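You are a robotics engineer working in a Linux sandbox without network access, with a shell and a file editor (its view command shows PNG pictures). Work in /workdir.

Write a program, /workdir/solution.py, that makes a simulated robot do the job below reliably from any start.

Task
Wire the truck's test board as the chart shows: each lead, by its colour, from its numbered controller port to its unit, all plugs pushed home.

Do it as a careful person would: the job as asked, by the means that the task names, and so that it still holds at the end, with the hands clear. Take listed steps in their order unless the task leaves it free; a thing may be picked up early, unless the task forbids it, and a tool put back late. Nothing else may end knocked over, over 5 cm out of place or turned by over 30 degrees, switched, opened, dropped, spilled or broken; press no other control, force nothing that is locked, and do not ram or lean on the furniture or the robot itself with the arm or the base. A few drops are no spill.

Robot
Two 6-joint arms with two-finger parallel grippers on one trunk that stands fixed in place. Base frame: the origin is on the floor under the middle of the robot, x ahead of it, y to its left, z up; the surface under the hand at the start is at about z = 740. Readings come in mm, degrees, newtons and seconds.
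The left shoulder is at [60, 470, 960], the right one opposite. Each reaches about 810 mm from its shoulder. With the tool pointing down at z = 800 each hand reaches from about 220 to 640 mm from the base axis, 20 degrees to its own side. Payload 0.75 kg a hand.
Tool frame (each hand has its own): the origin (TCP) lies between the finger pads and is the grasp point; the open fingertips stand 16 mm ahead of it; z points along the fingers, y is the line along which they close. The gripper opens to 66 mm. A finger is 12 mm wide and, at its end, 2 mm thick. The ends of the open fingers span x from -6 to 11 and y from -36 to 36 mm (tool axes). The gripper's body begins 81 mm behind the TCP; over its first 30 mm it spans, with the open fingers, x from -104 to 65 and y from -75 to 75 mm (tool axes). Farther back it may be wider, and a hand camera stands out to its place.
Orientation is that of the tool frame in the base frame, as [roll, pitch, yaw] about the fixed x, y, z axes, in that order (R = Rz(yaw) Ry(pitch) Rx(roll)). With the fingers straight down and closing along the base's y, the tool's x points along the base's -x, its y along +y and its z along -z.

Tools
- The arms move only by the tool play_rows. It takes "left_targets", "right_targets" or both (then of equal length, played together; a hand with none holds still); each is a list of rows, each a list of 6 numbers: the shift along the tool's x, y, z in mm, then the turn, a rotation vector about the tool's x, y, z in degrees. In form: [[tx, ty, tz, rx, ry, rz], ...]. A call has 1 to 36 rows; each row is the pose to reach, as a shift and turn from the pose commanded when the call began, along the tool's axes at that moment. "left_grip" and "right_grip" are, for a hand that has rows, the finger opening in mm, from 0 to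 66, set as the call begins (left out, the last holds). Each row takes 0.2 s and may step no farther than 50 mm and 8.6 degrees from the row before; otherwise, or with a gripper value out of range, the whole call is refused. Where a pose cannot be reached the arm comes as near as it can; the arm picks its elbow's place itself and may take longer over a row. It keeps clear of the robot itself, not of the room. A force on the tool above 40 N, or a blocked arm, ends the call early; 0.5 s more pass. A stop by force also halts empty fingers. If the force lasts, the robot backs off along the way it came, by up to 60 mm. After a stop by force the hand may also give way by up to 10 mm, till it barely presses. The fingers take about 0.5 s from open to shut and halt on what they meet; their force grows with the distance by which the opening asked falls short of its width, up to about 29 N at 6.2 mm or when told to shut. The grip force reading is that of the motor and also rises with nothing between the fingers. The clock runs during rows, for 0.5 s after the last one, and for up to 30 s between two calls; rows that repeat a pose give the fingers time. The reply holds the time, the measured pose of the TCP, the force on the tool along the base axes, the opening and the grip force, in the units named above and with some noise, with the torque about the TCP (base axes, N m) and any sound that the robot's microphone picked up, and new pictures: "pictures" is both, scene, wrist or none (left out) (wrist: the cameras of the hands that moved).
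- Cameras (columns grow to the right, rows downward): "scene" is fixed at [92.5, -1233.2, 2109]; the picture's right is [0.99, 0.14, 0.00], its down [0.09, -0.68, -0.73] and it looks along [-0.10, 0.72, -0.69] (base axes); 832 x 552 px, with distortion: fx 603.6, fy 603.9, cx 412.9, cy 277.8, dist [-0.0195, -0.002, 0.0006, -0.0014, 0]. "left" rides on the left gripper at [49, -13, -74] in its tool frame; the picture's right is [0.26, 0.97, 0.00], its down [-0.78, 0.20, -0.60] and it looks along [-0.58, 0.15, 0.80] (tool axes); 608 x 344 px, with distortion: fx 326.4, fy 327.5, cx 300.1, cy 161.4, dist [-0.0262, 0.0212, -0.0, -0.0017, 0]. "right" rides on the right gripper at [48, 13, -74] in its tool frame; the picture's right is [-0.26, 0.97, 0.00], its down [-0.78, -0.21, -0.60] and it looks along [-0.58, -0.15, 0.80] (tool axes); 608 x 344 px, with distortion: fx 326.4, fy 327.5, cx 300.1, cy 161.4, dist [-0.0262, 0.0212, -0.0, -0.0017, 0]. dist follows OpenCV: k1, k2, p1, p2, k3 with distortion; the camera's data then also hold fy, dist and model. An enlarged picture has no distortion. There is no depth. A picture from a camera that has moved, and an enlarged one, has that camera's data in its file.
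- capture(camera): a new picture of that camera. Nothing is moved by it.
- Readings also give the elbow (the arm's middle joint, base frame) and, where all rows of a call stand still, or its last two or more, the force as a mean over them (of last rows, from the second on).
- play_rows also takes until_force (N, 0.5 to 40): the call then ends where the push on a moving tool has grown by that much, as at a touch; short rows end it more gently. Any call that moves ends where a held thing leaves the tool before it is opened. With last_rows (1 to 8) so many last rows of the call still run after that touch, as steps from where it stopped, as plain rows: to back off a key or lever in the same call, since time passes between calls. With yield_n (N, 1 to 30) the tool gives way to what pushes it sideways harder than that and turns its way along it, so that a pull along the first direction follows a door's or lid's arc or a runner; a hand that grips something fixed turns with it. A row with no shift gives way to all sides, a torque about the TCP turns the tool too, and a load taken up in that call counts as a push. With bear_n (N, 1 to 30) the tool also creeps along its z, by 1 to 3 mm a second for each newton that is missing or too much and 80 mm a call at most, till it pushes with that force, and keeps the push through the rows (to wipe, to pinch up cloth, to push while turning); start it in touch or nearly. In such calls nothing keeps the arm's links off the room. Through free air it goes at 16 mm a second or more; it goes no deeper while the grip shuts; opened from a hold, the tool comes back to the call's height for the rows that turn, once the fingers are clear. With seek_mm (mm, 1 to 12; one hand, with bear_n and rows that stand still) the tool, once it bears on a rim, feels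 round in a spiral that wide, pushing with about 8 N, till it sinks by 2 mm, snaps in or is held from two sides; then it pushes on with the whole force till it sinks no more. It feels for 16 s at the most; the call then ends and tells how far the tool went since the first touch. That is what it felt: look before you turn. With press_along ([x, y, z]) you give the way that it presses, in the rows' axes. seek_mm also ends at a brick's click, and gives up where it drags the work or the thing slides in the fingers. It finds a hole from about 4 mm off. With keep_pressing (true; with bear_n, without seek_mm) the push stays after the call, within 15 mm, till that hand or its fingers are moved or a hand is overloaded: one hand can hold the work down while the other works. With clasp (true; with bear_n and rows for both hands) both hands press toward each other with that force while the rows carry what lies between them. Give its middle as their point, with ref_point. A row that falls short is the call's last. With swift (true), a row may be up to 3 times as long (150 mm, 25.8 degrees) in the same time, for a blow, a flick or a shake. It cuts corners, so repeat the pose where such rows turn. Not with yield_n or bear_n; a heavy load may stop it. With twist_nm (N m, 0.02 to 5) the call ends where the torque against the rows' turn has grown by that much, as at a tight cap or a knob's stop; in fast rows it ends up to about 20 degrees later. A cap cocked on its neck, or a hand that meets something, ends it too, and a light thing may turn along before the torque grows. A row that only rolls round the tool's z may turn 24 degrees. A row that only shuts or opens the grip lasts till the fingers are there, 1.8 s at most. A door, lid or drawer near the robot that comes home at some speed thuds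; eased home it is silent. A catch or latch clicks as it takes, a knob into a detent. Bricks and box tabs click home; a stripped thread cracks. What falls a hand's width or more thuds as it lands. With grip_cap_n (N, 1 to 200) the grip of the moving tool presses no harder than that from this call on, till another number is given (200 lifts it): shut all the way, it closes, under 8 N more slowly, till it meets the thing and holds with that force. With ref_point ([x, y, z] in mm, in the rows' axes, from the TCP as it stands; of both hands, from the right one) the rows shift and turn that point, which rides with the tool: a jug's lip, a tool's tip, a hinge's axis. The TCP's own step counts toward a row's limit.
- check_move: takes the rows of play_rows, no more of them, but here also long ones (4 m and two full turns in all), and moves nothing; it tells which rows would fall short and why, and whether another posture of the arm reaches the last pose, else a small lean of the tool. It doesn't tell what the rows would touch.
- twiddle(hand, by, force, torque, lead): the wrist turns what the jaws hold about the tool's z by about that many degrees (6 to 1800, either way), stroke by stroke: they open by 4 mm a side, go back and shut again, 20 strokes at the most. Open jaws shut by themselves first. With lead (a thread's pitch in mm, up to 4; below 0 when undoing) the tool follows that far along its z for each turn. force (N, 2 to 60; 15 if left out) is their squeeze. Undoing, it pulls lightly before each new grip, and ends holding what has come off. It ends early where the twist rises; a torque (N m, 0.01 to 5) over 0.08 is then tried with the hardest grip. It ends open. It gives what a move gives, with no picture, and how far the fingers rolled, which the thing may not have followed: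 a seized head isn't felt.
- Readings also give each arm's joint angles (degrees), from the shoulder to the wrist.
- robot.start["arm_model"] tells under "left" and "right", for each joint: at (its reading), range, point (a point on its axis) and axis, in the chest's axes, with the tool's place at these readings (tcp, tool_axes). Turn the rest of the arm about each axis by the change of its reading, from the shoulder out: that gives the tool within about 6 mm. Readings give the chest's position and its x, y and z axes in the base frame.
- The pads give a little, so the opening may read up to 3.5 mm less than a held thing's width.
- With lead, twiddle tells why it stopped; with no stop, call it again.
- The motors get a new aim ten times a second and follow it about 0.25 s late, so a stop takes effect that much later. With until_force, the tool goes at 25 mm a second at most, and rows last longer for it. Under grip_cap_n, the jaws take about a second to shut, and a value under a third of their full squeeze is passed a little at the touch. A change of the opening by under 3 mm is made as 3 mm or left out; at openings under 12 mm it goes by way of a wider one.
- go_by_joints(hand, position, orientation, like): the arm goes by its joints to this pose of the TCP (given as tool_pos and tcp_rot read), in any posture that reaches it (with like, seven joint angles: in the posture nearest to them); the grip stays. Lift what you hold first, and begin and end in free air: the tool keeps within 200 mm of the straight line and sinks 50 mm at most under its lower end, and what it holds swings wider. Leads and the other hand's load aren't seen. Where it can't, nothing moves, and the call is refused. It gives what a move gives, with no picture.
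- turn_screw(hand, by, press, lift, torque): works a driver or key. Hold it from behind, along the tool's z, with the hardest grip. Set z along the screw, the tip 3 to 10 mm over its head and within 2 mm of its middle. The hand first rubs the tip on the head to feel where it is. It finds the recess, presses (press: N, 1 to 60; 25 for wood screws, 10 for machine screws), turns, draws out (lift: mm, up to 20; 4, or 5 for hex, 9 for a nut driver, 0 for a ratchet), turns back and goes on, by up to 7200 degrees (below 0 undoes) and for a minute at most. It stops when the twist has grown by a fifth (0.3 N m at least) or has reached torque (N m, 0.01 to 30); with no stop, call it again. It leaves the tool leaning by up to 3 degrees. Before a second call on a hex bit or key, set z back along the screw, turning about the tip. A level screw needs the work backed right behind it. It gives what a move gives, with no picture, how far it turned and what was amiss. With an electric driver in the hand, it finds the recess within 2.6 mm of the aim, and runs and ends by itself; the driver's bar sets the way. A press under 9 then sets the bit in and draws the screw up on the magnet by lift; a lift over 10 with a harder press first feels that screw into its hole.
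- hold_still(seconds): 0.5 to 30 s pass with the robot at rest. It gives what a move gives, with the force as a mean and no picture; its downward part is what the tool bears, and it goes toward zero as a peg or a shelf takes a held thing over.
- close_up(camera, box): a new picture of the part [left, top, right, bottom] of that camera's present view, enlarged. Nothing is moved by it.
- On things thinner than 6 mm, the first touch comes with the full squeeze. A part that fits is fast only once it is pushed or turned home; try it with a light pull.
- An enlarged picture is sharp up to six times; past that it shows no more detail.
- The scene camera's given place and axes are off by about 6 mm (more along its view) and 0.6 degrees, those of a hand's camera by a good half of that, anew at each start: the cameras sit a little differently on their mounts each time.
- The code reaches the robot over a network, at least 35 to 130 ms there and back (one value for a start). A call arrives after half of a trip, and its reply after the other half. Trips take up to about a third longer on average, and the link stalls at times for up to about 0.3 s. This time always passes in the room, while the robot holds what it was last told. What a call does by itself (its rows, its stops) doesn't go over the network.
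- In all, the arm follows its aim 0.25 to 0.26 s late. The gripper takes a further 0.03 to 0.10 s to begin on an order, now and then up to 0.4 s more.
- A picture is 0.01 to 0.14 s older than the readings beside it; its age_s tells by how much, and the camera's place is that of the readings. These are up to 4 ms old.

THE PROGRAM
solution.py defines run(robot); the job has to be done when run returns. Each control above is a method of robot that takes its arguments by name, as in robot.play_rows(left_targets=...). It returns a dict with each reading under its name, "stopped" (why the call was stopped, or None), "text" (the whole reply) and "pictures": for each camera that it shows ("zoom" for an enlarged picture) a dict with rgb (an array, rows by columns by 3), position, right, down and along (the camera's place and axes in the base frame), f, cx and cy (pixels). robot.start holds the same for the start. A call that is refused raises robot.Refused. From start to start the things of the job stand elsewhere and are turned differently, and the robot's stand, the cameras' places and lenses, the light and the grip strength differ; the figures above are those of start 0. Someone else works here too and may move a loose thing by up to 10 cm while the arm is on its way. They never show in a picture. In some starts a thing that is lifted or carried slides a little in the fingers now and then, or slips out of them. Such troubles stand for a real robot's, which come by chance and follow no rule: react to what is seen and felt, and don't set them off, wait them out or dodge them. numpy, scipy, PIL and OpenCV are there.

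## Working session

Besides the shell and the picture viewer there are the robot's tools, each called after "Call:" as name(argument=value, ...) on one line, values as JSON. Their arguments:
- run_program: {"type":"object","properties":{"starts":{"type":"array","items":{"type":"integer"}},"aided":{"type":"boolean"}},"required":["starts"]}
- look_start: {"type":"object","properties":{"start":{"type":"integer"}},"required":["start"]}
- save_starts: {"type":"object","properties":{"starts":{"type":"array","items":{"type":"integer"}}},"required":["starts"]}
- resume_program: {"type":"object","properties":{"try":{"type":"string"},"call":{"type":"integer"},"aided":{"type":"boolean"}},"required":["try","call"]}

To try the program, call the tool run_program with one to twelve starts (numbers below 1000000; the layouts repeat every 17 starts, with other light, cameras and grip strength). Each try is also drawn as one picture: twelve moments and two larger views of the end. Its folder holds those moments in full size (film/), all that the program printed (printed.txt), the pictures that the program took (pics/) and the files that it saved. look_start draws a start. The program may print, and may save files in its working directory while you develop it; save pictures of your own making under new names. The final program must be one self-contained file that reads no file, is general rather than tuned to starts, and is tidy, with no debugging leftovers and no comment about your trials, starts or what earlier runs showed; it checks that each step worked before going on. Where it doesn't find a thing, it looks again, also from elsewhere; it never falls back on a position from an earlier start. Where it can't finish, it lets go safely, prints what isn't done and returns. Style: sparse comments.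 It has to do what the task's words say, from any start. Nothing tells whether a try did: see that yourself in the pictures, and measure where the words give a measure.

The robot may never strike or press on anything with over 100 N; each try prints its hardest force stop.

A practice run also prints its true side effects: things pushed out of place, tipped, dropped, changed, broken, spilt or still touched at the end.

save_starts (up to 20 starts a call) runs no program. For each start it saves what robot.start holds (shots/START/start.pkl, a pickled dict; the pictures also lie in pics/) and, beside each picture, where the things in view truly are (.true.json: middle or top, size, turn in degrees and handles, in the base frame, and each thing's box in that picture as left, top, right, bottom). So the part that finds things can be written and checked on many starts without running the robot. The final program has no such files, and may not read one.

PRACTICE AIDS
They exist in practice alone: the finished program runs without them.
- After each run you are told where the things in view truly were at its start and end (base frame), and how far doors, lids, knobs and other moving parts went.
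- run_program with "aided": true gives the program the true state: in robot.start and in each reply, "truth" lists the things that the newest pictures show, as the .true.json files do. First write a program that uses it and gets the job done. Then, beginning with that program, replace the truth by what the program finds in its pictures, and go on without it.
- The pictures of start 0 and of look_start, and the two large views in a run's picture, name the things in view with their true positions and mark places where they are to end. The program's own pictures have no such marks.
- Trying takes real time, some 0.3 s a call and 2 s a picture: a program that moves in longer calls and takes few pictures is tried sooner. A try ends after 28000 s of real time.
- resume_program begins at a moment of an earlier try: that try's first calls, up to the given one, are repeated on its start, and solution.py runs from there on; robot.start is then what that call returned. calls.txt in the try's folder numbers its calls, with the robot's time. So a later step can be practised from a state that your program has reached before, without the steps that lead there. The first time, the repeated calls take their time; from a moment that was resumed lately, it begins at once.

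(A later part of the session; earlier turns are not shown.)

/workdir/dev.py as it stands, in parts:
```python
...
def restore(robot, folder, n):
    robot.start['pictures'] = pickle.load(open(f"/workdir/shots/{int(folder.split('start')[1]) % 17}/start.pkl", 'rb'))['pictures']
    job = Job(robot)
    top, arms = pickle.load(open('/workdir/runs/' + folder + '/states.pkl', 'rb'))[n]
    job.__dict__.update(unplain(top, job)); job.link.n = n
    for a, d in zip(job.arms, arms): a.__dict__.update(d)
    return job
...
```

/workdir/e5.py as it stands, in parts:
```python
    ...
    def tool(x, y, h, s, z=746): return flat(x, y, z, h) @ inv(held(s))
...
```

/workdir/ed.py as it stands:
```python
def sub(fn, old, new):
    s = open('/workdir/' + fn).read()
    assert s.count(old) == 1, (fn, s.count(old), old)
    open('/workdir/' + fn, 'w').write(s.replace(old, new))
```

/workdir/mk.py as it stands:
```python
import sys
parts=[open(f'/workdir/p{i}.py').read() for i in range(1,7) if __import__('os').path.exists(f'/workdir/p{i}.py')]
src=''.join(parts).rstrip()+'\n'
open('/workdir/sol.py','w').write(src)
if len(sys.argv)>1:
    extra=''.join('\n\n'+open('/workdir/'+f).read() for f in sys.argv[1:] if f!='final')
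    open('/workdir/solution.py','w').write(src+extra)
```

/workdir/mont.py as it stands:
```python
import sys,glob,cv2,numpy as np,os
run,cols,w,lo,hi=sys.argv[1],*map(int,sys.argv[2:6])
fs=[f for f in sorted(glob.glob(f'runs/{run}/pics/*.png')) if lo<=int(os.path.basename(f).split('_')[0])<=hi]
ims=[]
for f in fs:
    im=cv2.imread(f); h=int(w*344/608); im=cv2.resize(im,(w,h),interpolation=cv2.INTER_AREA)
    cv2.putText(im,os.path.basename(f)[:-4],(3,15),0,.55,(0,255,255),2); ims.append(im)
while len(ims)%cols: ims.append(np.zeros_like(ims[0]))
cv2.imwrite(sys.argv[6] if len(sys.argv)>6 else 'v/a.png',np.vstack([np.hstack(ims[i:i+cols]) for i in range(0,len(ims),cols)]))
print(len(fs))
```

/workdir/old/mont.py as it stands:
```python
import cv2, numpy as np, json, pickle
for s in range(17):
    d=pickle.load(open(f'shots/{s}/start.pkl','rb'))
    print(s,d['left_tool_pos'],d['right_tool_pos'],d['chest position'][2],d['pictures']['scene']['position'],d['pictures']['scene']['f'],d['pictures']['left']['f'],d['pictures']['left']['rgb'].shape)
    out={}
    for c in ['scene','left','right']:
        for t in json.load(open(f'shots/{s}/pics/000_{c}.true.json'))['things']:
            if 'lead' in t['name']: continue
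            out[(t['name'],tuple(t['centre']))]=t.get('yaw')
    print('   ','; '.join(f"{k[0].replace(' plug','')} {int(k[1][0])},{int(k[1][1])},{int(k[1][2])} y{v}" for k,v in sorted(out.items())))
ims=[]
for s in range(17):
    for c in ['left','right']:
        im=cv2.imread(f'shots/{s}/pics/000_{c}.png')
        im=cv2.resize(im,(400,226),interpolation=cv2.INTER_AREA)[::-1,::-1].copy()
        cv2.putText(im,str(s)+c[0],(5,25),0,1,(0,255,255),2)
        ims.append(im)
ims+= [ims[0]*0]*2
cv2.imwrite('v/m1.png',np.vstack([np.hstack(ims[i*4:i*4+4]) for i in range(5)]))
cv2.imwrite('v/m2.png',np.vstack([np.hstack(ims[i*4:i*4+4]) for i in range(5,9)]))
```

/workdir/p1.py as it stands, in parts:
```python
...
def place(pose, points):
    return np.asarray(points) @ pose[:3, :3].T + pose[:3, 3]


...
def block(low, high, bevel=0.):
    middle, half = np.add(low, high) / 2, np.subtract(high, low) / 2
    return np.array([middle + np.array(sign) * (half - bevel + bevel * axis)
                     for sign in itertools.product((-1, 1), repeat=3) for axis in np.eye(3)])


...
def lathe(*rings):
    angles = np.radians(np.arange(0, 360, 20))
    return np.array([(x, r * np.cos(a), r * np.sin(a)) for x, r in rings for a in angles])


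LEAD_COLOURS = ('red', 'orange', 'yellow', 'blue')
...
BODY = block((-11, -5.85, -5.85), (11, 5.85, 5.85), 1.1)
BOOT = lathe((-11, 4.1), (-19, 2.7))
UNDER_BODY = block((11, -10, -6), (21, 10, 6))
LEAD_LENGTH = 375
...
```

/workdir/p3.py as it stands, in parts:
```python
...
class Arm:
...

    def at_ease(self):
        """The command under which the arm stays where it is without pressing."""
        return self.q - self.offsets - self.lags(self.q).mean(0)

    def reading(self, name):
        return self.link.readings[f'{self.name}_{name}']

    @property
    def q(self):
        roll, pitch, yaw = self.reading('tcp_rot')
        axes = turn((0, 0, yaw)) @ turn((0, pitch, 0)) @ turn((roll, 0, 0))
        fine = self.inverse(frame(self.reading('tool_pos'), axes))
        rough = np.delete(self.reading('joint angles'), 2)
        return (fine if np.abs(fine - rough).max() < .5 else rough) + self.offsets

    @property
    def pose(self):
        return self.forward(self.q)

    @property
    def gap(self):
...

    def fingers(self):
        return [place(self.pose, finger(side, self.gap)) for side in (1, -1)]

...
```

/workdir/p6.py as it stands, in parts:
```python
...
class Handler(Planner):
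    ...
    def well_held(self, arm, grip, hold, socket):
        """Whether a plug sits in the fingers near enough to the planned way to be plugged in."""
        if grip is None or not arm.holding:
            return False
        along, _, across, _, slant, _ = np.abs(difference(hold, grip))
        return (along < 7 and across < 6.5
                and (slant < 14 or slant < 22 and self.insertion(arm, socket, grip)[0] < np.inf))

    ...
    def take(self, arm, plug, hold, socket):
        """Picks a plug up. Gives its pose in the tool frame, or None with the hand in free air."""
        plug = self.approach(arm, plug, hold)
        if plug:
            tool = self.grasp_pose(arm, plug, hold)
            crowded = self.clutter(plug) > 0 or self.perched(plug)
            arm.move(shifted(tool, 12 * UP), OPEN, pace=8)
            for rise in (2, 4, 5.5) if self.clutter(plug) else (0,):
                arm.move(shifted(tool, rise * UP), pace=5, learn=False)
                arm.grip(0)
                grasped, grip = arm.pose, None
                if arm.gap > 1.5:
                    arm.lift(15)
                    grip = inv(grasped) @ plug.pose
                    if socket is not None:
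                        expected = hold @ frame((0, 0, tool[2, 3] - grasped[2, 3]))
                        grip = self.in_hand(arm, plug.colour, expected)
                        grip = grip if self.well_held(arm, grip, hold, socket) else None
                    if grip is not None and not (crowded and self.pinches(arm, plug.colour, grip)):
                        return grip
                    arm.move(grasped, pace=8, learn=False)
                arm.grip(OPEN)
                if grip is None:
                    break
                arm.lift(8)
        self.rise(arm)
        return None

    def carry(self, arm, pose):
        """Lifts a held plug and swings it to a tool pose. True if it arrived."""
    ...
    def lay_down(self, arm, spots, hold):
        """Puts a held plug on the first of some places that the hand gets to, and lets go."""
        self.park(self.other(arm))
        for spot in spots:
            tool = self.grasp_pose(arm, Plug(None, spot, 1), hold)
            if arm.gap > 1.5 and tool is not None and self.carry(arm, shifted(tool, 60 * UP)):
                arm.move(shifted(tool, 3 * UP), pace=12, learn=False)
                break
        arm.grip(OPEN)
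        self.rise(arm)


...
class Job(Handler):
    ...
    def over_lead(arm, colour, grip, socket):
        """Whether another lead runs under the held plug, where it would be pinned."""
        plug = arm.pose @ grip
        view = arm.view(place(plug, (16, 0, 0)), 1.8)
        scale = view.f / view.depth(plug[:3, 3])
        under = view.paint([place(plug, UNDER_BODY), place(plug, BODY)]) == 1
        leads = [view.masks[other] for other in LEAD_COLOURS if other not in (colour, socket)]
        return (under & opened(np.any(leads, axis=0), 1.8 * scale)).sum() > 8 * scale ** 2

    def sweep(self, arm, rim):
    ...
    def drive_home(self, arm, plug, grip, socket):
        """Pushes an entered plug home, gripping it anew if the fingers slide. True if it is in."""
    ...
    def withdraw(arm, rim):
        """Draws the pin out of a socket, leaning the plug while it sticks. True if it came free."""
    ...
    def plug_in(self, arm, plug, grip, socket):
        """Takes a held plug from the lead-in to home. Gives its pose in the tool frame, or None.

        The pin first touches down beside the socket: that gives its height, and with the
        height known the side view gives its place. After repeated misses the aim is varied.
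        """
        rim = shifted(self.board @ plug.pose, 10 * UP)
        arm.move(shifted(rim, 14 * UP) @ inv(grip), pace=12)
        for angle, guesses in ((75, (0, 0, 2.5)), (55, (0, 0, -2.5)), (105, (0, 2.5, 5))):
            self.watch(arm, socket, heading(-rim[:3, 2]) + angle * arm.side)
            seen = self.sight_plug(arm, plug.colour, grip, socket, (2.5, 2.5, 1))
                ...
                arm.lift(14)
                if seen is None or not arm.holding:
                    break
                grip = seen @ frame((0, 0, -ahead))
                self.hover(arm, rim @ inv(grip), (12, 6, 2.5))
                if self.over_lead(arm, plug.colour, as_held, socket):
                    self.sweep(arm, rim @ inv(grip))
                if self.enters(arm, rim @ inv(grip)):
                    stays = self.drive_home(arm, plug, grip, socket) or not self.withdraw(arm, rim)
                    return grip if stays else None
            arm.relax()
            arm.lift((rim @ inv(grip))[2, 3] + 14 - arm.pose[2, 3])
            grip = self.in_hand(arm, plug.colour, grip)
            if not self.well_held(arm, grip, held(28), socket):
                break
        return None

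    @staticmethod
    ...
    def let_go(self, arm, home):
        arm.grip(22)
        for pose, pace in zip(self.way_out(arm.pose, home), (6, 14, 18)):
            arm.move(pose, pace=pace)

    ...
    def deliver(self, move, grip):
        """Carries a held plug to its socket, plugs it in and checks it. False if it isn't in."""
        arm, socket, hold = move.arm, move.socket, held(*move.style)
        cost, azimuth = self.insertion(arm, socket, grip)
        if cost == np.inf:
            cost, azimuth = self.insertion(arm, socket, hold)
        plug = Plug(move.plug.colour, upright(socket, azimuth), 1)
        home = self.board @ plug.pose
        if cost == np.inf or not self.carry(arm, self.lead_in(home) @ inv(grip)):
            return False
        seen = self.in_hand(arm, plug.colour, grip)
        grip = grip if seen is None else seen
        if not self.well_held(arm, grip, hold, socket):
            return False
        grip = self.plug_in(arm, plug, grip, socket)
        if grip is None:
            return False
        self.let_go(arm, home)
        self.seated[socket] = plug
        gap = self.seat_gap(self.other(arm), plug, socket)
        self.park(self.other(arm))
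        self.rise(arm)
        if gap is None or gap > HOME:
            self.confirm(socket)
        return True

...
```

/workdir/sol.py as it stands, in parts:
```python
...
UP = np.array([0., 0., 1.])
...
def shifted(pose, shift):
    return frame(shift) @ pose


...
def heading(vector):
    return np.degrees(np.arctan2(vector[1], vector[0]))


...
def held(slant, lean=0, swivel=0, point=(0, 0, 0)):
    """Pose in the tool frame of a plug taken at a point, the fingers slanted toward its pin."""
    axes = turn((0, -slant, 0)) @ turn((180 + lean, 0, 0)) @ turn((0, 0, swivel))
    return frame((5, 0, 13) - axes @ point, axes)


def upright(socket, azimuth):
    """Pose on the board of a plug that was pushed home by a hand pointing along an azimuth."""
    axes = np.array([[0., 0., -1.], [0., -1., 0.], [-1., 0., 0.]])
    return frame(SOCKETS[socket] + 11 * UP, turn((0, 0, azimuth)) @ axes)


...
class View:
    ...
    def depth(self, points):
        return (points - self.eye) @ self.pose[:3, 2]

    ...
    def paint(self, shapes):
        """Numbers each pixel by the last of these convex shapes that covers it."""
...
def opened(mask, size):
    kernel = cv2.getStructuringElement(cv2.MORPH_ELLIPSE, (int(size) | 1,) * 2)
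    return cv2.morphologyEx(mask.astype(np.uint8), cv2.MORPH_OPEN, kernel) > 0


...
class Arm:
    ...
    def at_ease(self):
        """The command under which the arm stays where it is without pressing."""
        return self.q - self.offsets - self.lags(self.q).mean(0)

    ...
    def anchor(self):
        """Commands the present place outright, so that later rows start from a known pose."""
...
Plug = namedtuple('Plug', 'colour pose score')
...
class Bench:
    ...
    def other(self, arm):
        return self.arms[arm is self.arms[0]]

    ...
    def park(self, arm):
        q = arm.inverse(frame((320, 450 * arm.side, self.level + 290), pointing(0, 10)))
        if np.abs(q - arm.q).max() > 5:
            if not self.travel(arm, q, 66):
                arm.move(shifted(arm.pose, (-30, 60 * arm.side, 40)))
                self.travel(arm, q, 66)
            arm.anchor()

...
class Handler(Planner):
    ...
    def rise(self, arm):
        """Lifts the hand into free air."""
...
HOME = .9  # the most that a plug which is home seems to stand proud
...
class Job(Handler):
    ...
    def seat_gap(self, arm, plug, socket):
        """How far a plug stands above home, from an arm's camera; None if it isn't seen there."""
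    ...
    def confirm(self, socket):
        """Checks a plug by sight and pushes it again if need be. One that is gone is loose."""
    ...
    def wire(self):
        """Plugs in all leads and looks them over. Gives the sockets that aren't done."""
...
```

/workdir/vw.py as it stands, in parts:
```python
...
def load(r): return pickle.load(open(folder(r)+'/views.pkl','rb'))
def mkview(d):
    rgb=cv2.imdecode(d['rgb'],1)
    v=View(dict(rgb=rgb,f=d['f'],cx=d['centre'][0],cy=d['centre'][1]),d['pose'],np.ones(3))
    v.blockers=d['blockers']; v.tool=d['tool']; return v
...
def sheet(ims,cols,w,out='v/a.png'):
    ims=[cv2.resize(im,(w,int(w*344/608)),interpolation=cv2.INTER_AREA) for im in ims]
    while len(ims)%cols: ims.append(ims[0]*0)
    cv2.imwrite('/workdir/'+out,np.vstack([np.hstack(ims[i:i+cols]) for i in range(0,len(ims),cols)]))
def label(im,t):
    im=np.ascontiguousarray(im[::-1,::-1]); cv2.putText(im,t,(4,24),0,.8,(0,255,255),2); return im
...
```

View /workdir/v/a.png

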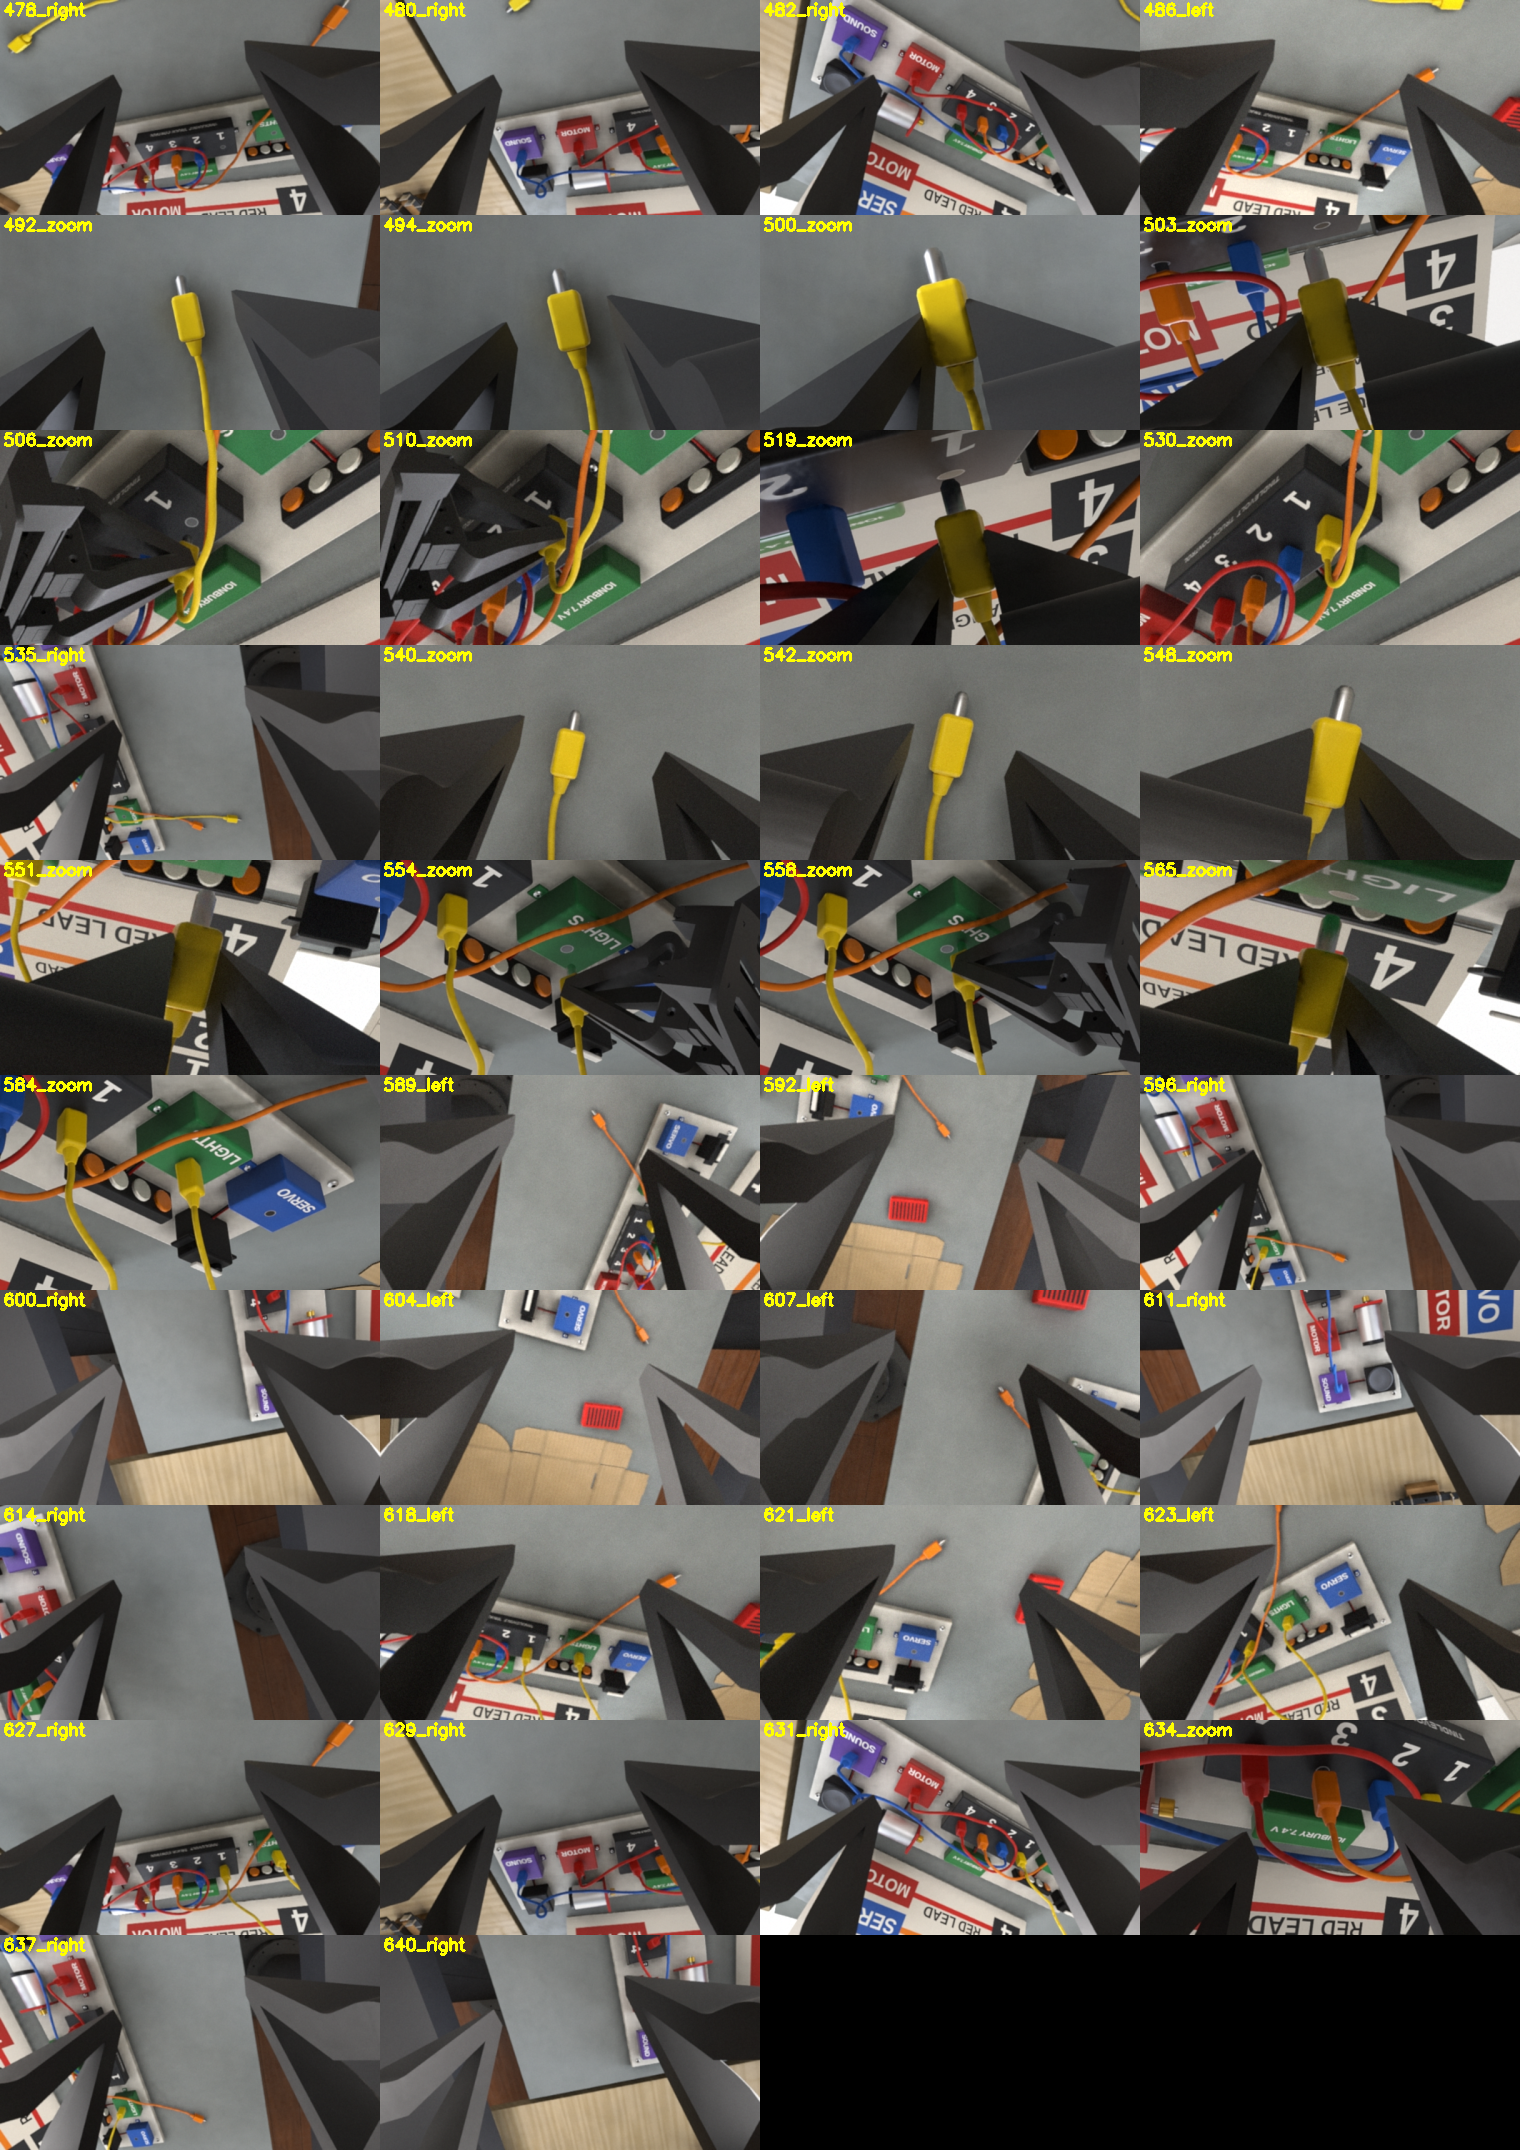

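View /workdir/v/b.png

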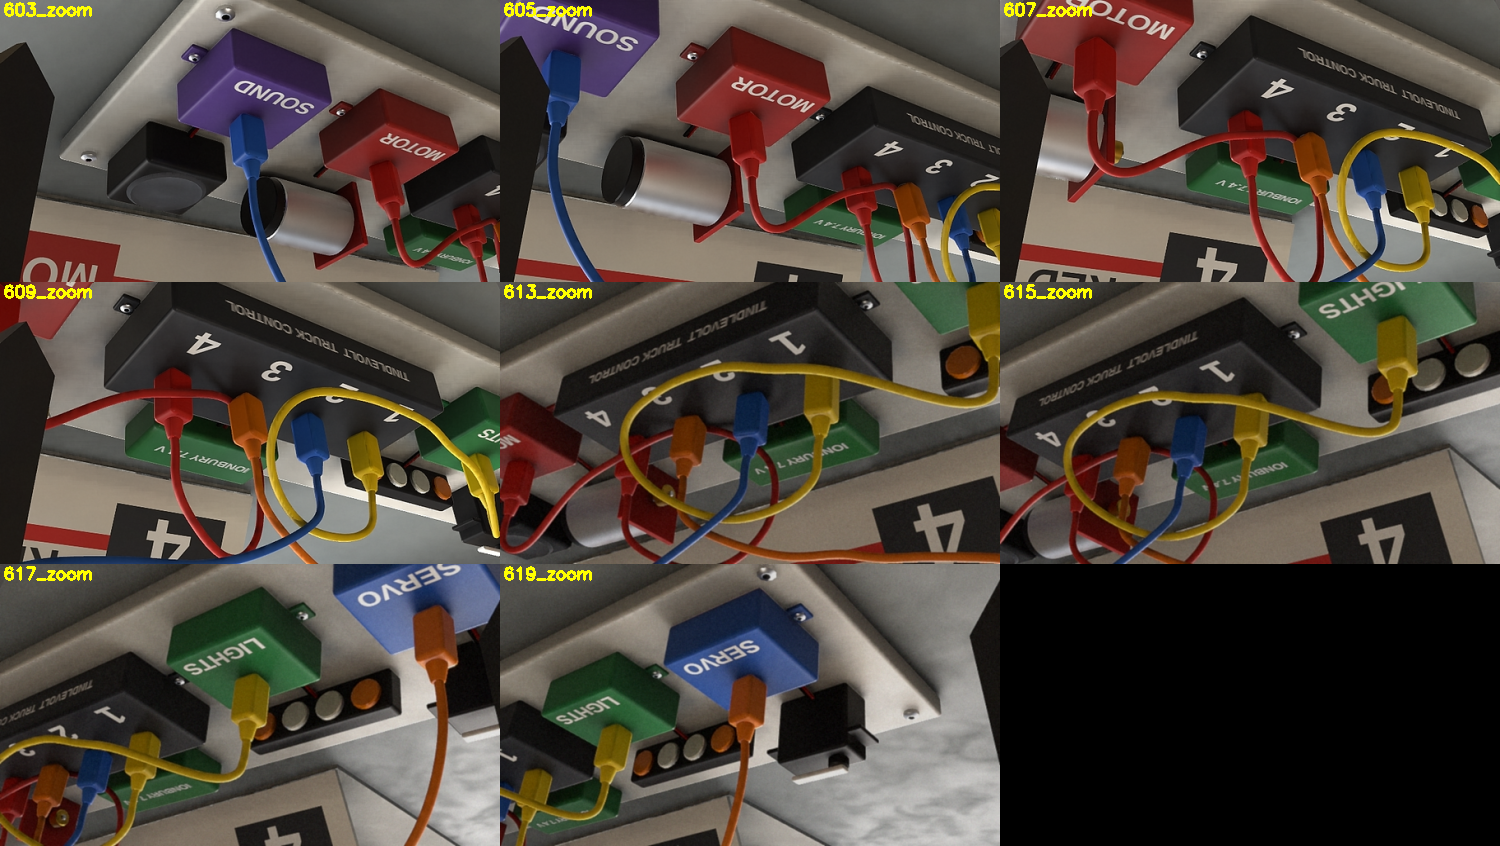

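```bash
cd /workdir && python mont.py 049_start124 3 500 397 433; python - <<'EOF'
import json,glob
print(open('/workdir/runs/049_start124/calls.txt').read().split('\n')[365:408])
EOF
ls runs/049_start124
```

```text
8
['366 695.3 s play_rows', '367 697.0 s play_rows', '368 698.4 s play_rows', '369 699.6 s play_rows', '370 699.8 s close_up', '371 701.9 s play_rows', '372 703.5 s play_rows', '373 706.0 s play_rows', '374 708.4 s play_rows', '375 709.7 s play_rows', '376 710.9 s play_rows', '377 712.2 s play_rows', '378 713.8 s play_rows', '379 715.5 s play_rows', '380 717.1 s play_rows', '381 718.8 s play_rows', '382 723.0 s play_rows', '383 724.6 s play_rows', '384 724.8 s close_up', '385 726.2 s play_rows', '386 727.8 s play_rows', '387 728.7 s go_by_joints', '388 732.7 s play_rows', '389 733.6 s go_by_joints', '390 735.2 s play_rows', '391 737.5 s play_rows', '392 744.6 s play_rows', '393 744.7 s capture', '394 745.1 s close_up', '395 745.3 s close_up', '396 745.5 s close_up', '397 753.7 s play_rows', '398 755.0 s play_rows', '399 755.1 s capture', '400 760.3 s play_rows', '401 761.2 s go_by_joints', '402 766.1 s play_rows', '403 766.2 s capture', '404 766.5 s close_up', '405 766.7 s close_up', '406 766.9 s close_up', '407 775.1 s play_rows', '408 776.4 s play_rows']
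calls.txt
film
film.png
pics
printed.txt
solution.py
```

View /workdir/v/a.png

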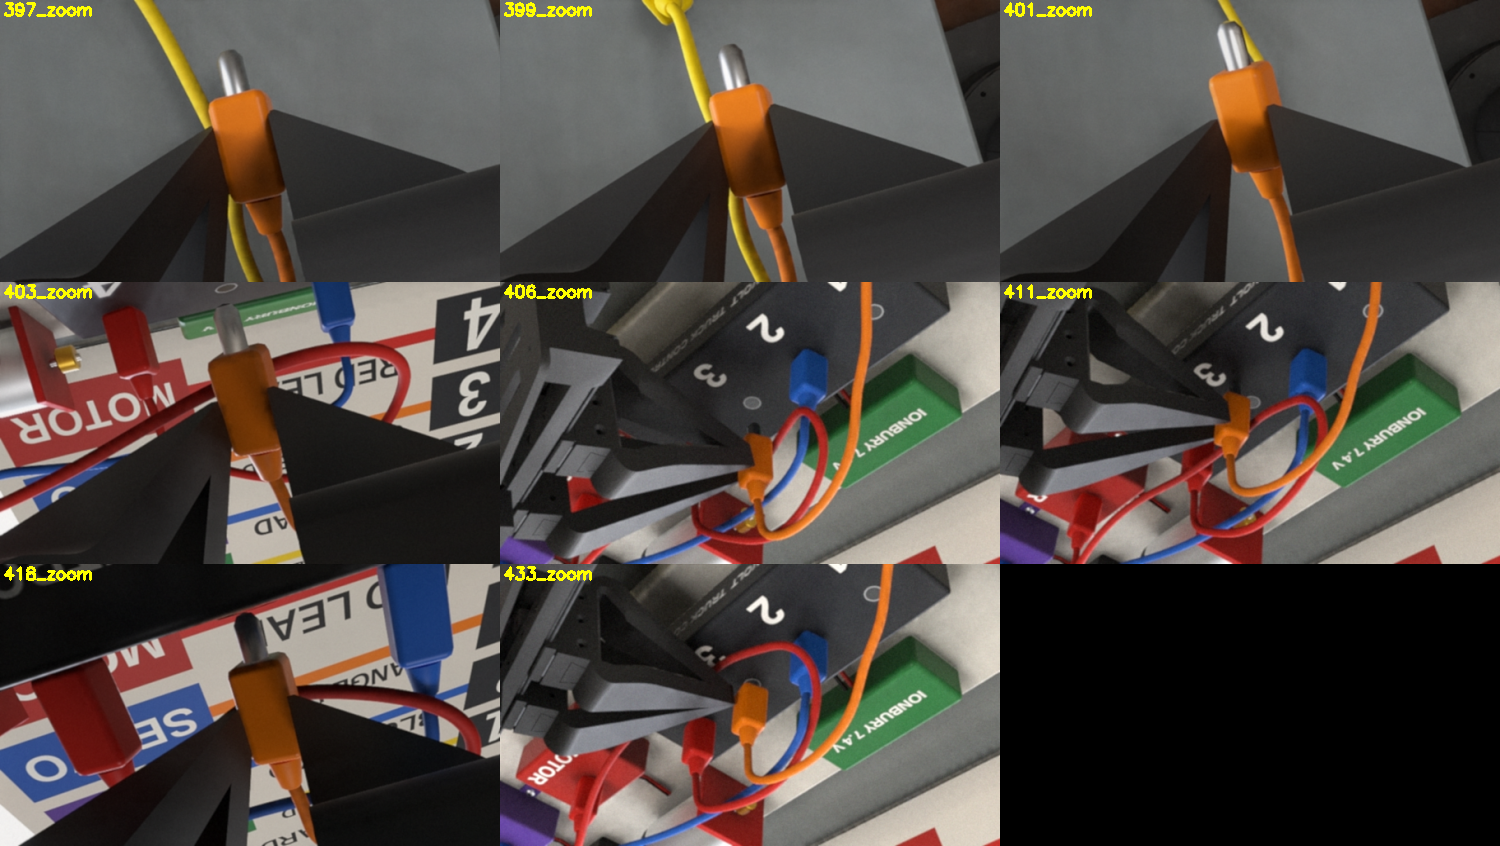

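```bash
cd /workdir && ls runs/049_start156/pics/*.png | xargs -n1 basename | sed 's/.png//; s/_zoom/z/; s/_left/l/; s/_right/r/' | tr '\n' ' ' | cut -c220-480; python - <<'EOF'
from vw import *
ims=[]
for r,ks in (('048_start139',(72,73,74,75,76)),):
    V=load(r)
    for k in ks: ims.append(label(cv2.imdecode(V[k]['rgb'],1)[...,::-1],r[9:]+' '+str(k)))
im=cv2.imread('runs/049_start156/pics/609_zoom.png')[90:260,150:450]
ims.append(label(cv2.resize(im,(608,344),interpolation=cv2.INTER_CUBIC),'156 609'))
sheet(ims,3,500)
EOF
```

```text
 120z 126z 130z 133z 138z 144z 158z 164l 167l 171z 173z 178z 182z 185z 189z 196z 209z 215l 216z 217z 218z 221l 226r 227z 228z 229z 232r 238z 240z 245z 248z 252z 256z 264z 285z 290l 294l 297z 299z 304z 308z 311z 315z 323z 336z 342l 343z 344z 345z 348l 352r 353z 
```

View /workdir/v/a.png

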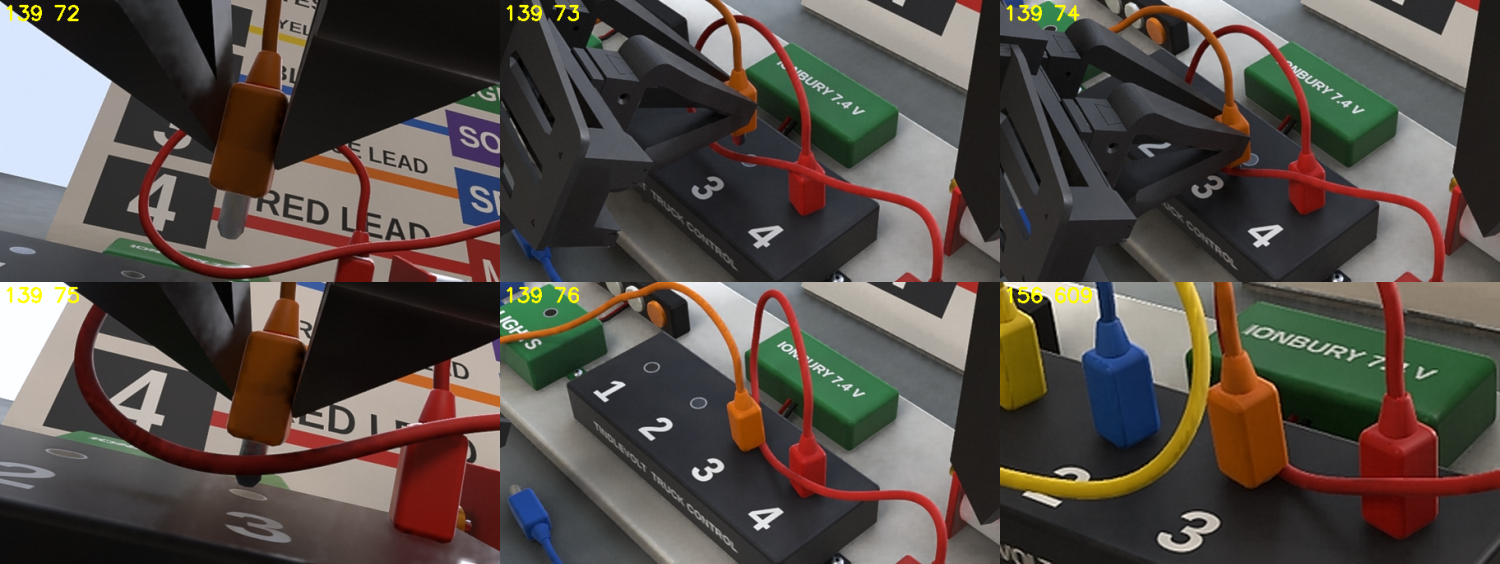

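```bash
cd /workdir && python - <<'EOF'
from ed import sub
sub('p1.py',"UNDER_BODY = block(","PIN = lathe((11, 1.5), (21, 1.5))\nUNDER_BODY = block(")
sub('p6.py','''        """Whether another lead runs under the held plug, where it would be pinned."""
        plug = arm.pose @ grip
        view = arm.view(place(plug, (16, 0, 0)), 1.8)
        scale = view.f / view.depth(plug[:3, 3])
        under = view.paint([place(plug, UNDER_BODY), place(plug, BODY)]) == 1
        leads = [view.masks[other] for other in LEAD_COLOURS if other not in (colour, socket)]
        return (under & opened(np.any(leads, axis=0), 1.8 * scale)).sum() > 8 * scale ** 2
''','''        """Whether another lead runs under the held plug, behind its pin, and would be pinned."""
        plug = arm.pose @ grip
        view = arm.view(place(plug, (16, 0, 0)), 1.8)
        scale = view.f / view.depth(plug[:3, 3])
        leads = [view.masks[other] for other in LEAD_COLOURS if other not in (colour, socket)]
        zones = view.paint([place(plug, points) for points in (UNDER_BODY, PIN, BODY)])
        zones = zones[opened(np.any(leads, axis=0), 1.8 * scale)]
        _, under, across_pin, across_body = np.bincount(zones, minlength=4) / scale ** 2
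        return under > 8 and across_pin < 5 and across_body < 20
''')
EOF
python mk.py; cat > t17.py <<'EOF'
from vw import *
import re
def stats(V,k,grip,colour,socket):
    v=mkview(V[k]); plug=v.tool@grip; scale=v.f/v.depth(plug[:3,3])
    leads=[v.masks[o] for o in LEAD_COLOURS if o not in (colour,socket)]
    z=v.paint([place(plug,p) for p in (UNDER_BODY,PIN,BODY)])[opened(np.any(leads,axis=0),1.8*scale)]
    return (np.bincount(z,minlength=4)/scale**2)[1:]
V=load('047_start100'); grip=inv(V[0]['tool'])@max(V[0]['draw'],key=lambda x:x[4])[1]
print('100 true',stats(V,1,grip,'blue',2))
for d in sorted(glob.glob('runs/048_start*')):
    V=load(d)
    for l in open(d+'/log.txt'):
        m=re.match(r'\[\d+ v(\d+)\] plan \S+ \w (\w+).*->(\w+);',l)
        if m: colour,socket=m[2],m[3]
        m=re.match(r'\[\d+ v(\d+)\] in_hand \[',l)
        if m: k=int(m[1]); grip=inv(V[k]['tool'])@max(V[k]['draw'],key=lambda x:x[4])[1]
        m=re.match(r'\[\d+ v(\d+)\] over_lead True',l)
        if m: print(d[14:],m[1],colour,socket,stats(V,int(m[1]),grip,colour,socket))
EOF
python t17.py
```

```text
100 true [30.43  0.    0.12]
100 126 blue purple [69.61  0.    0.  ]
102 95 blue 2 [11.41  0.    0.66]
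103 114 orange 3 [43.16  0.    0.99]
109 125 blue purple [27.68  0.    0.  ]
110 89 blue 2 [45.35  0.    0.  ]
111 124 orange 3 [44.66  0.    0.  ]
113 97 orange 3 [30.87  0.    0.09]
114 67 orange 3 [10.6   0.    0.84]
114 111 blue 2 [48.42  0.    0.82]
115 108 blue 2 [51.4  0.   0. ]
139 75 orange 3 [76.11 14.02  0.03]
139 131 blue 2 [58.93  7.59 41.4 ]
139 149 blue purple [84.29  0.    0.  ]
98 106 blue 2 [46.24  0.    0.  ]
```

```bash
cd /workdir && python - <<'EOF'
from ed import sub
sub('p6.py','''        _, under, across_pin, across_body = np.bincount(zones, minlength=4) / scale ** 2
        return under > 8 and across_pin < 5 and across_body < 20
''','''        return (zones == 1).sum() > 8 * scale ** 2 and (zones == 2).sum() < 4 * scale ** 2
''')
sub('p6.py','''        """Takes a held plug from the lead-in to home. Gives its pose in the tool frame, or None.
''','''        """Takes a held plug from the lead-in to home. True if it is to be left in the socket.
''')
sub('p6.py','''                    stays = self.drive_home(arm, plug, grip, socket) or not self.withdraw(arm, rim)
                    return grip if stays else None
''','''                    return self.drive_home(arm, plug, grip, socket) or not self.withdraw(arm, rim)
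''')
sub('p6.py','''            if not self.well_held(arm, grip, held(28), socket):
                break
        return None
''','''            if not self.well_held(arm, grip, held(28), socket):
                break
        return False
''')
sub('p6.py','''        grip = self.plug_in(arm, plug, grip, socket)
        if grip is None:
            return False
        self.let_go(arm, home)
''','''        if not self.plug_in(arm, plug, grip, socket) and not arm.empty:
            return False
        self.let_go(arm, home)
''')
sub('p6.py','''        """Carries a held plug to its socket, plugs it in and checks it. False if it isn't in."""
''','''        """Carries a held plug to its socket and checks it there. False if it isn't left there."""
''')
sub('p3.py','''    def fingers(self):''','''    @property
    def empty(self):
        """Whether the fingers have shut on nothing."""
        return self.gap < 1.5

    def fingers(self):''')
sub('p6.py',"                if arm.gap > 1.5:\n","                if not arm.empty:\n")
sub('p6.py',"            if arm.gap > 1.5 and tool is not None and self.carry(arm, shifted(tool, 60 * UP)):","            if not arm.empty and tool is not None and self.carry(arm, shifted(tool, 60 * UP)):")
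EOF
grep -n "1\.5" p6.py | grep gap; sed -n '/def drive_home/,/def plug_in/p' p6.py; cat e10.py; sed -n 340,366p runs/049_start124/calls.txt | tr '\n' ';'
```

```text
    def drive_home(self, arm, plug, grip, socket):
        """Pushes an entered plug home, gripping it anew if the fingers slide. True if it is in."""
        start, home = arm.pose, self.board @ plug.pose
        for _ in range(3):
            if self.push(arm, grip):
                return True
            gap = self.seat_gap(self.other(arm), plug, socket)
            if gap is None or gap > 4.5:
                return False
            if gap < .8:
                break
            arm.grip(18)
            arm.move(shifted(start, (home[2, 3] + gap + 1 - (start @ grip)[2, 3]) * UP), pace=3)
            arm.grip(0)
        return True

    @staticmethod
    def withdraw(arm, rim):
        """Draws the pin out of a socket, leaning the plug while it sticks. True if it came free."""
        arm.relax()
        start, mouth = arm.pose, rim @ frame((21, 0, 0))
        for lean in (0, -10, -20, 6, 12):
            tool = pivoted(start, mouth, (0, lean, 0))
            if lean:
                arm.move(tool, pace=3, learn=False)
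            arm.move(shifted(tool, 9 * UP), pace=3, learn=False)
            if arm.pose[2, 3] > tool[2, 3] + 4.5:
                return True
        arm.move(start, pace=3, learn=False)
        return False

    def plug_in(self, arm, plug, grip, socket):
def _run(robot):
    job = Job(robot)
    print(job.calibrate())
    for a in job.arms: print(a.offsets, difference(a.given_mount, a.mount))
340 655.0 s play_rows;341 655.1 s close_up;342 656.9 s play_rows;343 657.1 s close_up;344 660.5 s play_rows;345 662.2 s play_rows;346 663.6 s play_rows;347 665.0 s play_rows;348 666.7 s play_rows;349 668.1 s play_rows;350 668.3 s close_up;351 670.0 s play_rows;352 670.1 s close_up;353 672.0 s play_rows;354 672.2 s close_up;355 679.0 s play_rows;356 679.1 s close_up;357 681.5 s play_rows;358 685.4 s play_rows;359 685.5 s close_up;360 687.4 s play_rows;361 689.0 s play_rows;362 690.6 s play_rows;363 690.8 s close_up;364 692.2 s play_rows;365 693.7 s play_rows;366 695.3 s play_rows;
```

```bash
cd /workdir && python mk.py dev.py dev2.py e10.py && cat > e12.py <<'EOF'
def _run(robot):
    import glob
    folder = sorted(glob.glob('/workdir/runs/050_start124'))[0].split('/')[-1]
    S = pickle.load(open(f'/workdir/runs/{folder}/states.pkl', 'rb'))
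    job = restore(robot, folder, max(S))
    job.link.n = 384
    job.wiring = {'yellow': (1, 'green'), 'blue': (2, 'purple'), 'orange': (3, 'blue'), 'red': (4, 'red')}
    job.seated = {s: Plug(c, upright(s, 12), 1) for c, ss in job.wiring.items() if c in ('blue', 'red') for s in ss}
    for a in job.arms:
        a.command = a.at_ease(); a.anchor()
    arm, socket = job.arms[1], 3
    azimuth = round(heading((inv(job.board) @ arm.pose)[:3, 2]) / 12) * 12
    plug = Plug('orange', upright(3, azimuth), 1)
    home = job.board @ plug.pose
    print(azimuth, arm.gap, job.withdraw(arm, shifted(home, 10 * UP)), arm.empty)
    job.let_go(arm, home)
    job.seated[socket] = plug
    gap = job.seat_gap(job.other(arm), plug, socket)
    job.park(job.other(arm))
    job.rise(arm)
    if gap is None or gap > HOME:
        print(gap, job.confirm(socket))
    print(job.wire())
    for a in job.arms: job.park(a)
EOF
```

```text
(no output)
```

Call:
run_program(starts=[124])

```text
start 124: the program ran to its end; ended at 84 s after 52 calls; force stops 0; side effects: none; picture: runs/050_start124/film.png
truly, at the start (base frame, mm): orange lead middle [325.0, 30.0, 743.0]; orange plug middle [336.0, 203.0, 746.0], turned -80.0 degrees; orange plug middle [311.0, -142.0, 746.0], turned -95.0 degrees; yellow lead middle [314.0, -46.0, 743.0]; yellow plug middle [311.0, 127.0, 746.0], turned -73.0 degrees; yellow plug middle [314.0, -218.0, 746.0], turned -103.0 degrees; red lead middle [397.0, 10.0, 743.0]; red plug middle [383.0, 182.0, 746.0], turned -61.0 degrees; red plug middle [409.0, -162.0, 746.0], turned -114.0 degrees; blue lead middle [387.0, -119.0, 743.0]; blue plug middle [366.0, 52.0, 746.0], turned -63.0 degrees; blue plug middle [407.0, -291.0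, 746.0], turned -101.0 degrees; printed battery cover middle [430.0, 310.0, 749.0], turned -85.0 degrees; test board middle [558.0, -62.0, 768.0], turned -92.0 degrees; spares box right front ear middle [375.0, 387.0, 741.0], turned to -0.0 degrees (shut 90.0, open 0.0); spares box right side middle [464.0, 387.0, 741.0], turned to -0.0 degrees (shut 90.0, open 0.0)
truly, at the end (base frame, mm): orange lead middle [325.0, 30.0, 743.0]; orange plug middle [336.0, 203.0, 746.0], turned -80.0 degrees; orange plug middle [311.0, -142.0, 746.0], turned -95.0 degrees; yellow lead middle [314.0, -46.0, 743.0]; yellow plug middle [311.0, 127.0, 746.0], turned -73.0 degrees; yellow plug middle [314.0, -218.0, 746.0], turned -103.0 degrees; red lead middle [397.0, 10.0, 743.0]; red plug middle [409.0, -162.0, 746.0], turned -114.0 degrees; blue lead middle [387.0, -119.0, 743.0]; blue plug middle [366.0, 52.0, 746.0], turned -63.0 degrees; blue plug middle [407.0, -291.0, 746.0], turned -101.0 degrees; test board middle [558.0, -62.0, 768.0], turned -92.0 degrees; spares box inner wall middle [316.0, 500.0, 741.0], turned to -0.0 degrees (shut 90.0, open 0.0); spares box wall top middle [345.0, 500.0, 741.0], turned to -0.0 degrees (shut 90.0, open 0.0); spares box front wall middle [375.0, 500.0, 741.0], turned to -0.0 degrees (shut 90.0, open 0.0); spares box right front ear middle [375.0, 387.0, 741.0], turned to -0.0 degrees (shut 90.0, open 0.0)
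truly, parts that move: spares box right front ear turns from 90 (shut) to 0 (open) degrees: -0 at the start, -0 to -0 on the way, -0 at the end; spares box right side turns from 90 (shut) to 0 (open) degrees: -0 at the start, -0 to -0 on the way, -0 at the end; spares box right back ear turns from 90 (shut) to 0 (open) degrees: 0 at the start, 0 to 0 on the way, 0 at the end; spares box wall top turns from 90 (shut) to 0 (open) degrees: -0 at the start, -0 to -0 on the way, -0 at the end; spares box right lid wing turns from 90 (shut) to 0 (open) degrees: 0 at the start, 0 to 0 on the way, 0 at the end; spares box back wall turns from 90 (shut) to 0 (open) degrees: -0 at the start, -0 to -0 on the way, -0 at the end; spares box inner wall turns from 90 (shut) to 0 (open) degrees: -0 at the start, -0 to -0 on the way, -0 at the end; spares box front wall turns from 90 (shut) to 0 (open) degrees: -0 at the start, -0 to -0 on the way, -0 at the end
True
[-1.32  0.26 -0.1   2.27  0.52 -2.  ] [-5.23  0.71 -1.14 -0.24 -0.26 -0.11]
[ 0.97  0.74 -0.64 -1.49 -1.4  -0.32] [ 2.99  0.23 -1.91 -0.06  0.19  0.39]
0 seated 68s cpu 11s
```

```bash
cd /workdir && python mk.py dev.py dev2.py e12.py
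```

```text
(no output)
```

Call:
resume_program(try="049_start124", call=384)

```text
start 124: the program ran to its end; ended at 1076 s after 194 calls; force stops 0; side effects: none; picture: runs/051_start124/film.png
truly, at the start (base frame, mm): orange lead middle [325.0, 30.0, 743.0]; orange plug middle [336.0, 203.0, 746.0], turned -80.0 degrees; orange plug middle [311.0, -142.0, 746.0], turned -95.0 degrees; yellow lead middle [314.0, -46.0, 743.0]; yellow plug middle [311.0, 127.0, 746.0], turned -73.0 degrees; yellow plug middle [314.0, -218.0, 746.0], turned -103.0 degrees; red lead middle [397.0, 10.0, 743.0]; red plug middle [383.0, 182.0, 746.0], turned -61.0 degrees; red plug middle [409.0, -162.0, 746.0], turned -114.0 degrees; blue lead middle [387.0, -119.0, 743.0]; blue plug middle [366.0, 52.0, 746.0], turned -63.0 degrees; blue plug middle [407.0, -291.0, 746.0], turned -101.0 degrees; printed battery cover middle [430.0, 310.0, 749.0], turned -85.0 degrees; test board middle [558.0, -62.0, 768.0], turned -92.0 degrees; spares box right front ear middle [375.0, 387.0, 741.0], turned to -0.0 degrees (shut 90.0, open 0.0); spares box right side middle [464.0, 387.0, 741.0], turned to -0.0 degrees (shut 90.0, open 0.0)
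truly, at the end (base frame, mm): orange lead middle [547.0, 44.0, 850.0]; orange plug middle [536.0, 153.0, 785.0], turned -16.0 degrees; orange plug middle [538.0, -81.0, 787.0], turned -168.0 degrees; yellow lead middle [553.0, 64.0, 861.0]; yellow plug middle [533.0, 68.0, 785.0], turned -15.0 degrees; yellow plug middle [541.0, -9.0, 786.0], turned -165.0 degrees; red lead middle [524.0, -101.0, 816.0]; red plug middle [525.0, -192.0, 785.0], turned 102.0 degrees; red plug middle [537.0, -116.0, 787.0], turned -167.0 degrees; blue lead middle [534.0, -172.0, 826.0]; blue plug middle [522.0, -276.0, 785.0], turned -3.0 degrees; blue plug middle [539.0, -45.0, 787.0], turned -83.0 degrees; spares box front wall middle [375.0, 500.0, 741.0], turned to -0.0 degrees (shut 90.0, open 0.0); spares box middle [464.0, 500.0, 741.0], turned -90.0 degrees; printed battery cover middle [430.0, 310.0, 749.0], turned -85.0 degrees; spares box left front ear middle [375.0, 613.0, 741.0], turned to -0.0 degrees (shut 90.0, open 0.0)
truly, parts that move: spares box right front ear turns from 90 (shut) to 0 (open) degrees: -0 at the start, -0 to -0 on the way, -0 at the end; spares box right side turns from 90 (shut) to 0 (open) degrees: -0 at the start, -0 to -0 on the way, -0 at the end; spares box right back ear turns from 90 (shut) to 0 (open) degrees: 0 at the start, 0 to 0 on the way, 0 at the end; spares box inner wall turns from 90 (shut) to 0 (open) degrees: -0 at the start, -0 to -0 on the way, -0 at the end; spares box wall top turns from 90 (shut) to 0 (open) degrees: -0 at the start, -0 to -0 on the way, -0 at the end; spares box front wall turns from 90 (shut) to 0 (open) degrees: -0 at the start, -0 to -0 on the way, -0 at the end; spares box left front ear turns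 from 90 (shut) to 0 (open) degrees: -0 at the start, -0 to -0 on the way, -0 at the end
12 0.0 True True
4.51558965119375 True
[]
8 seated 1129s cpu 12s
```

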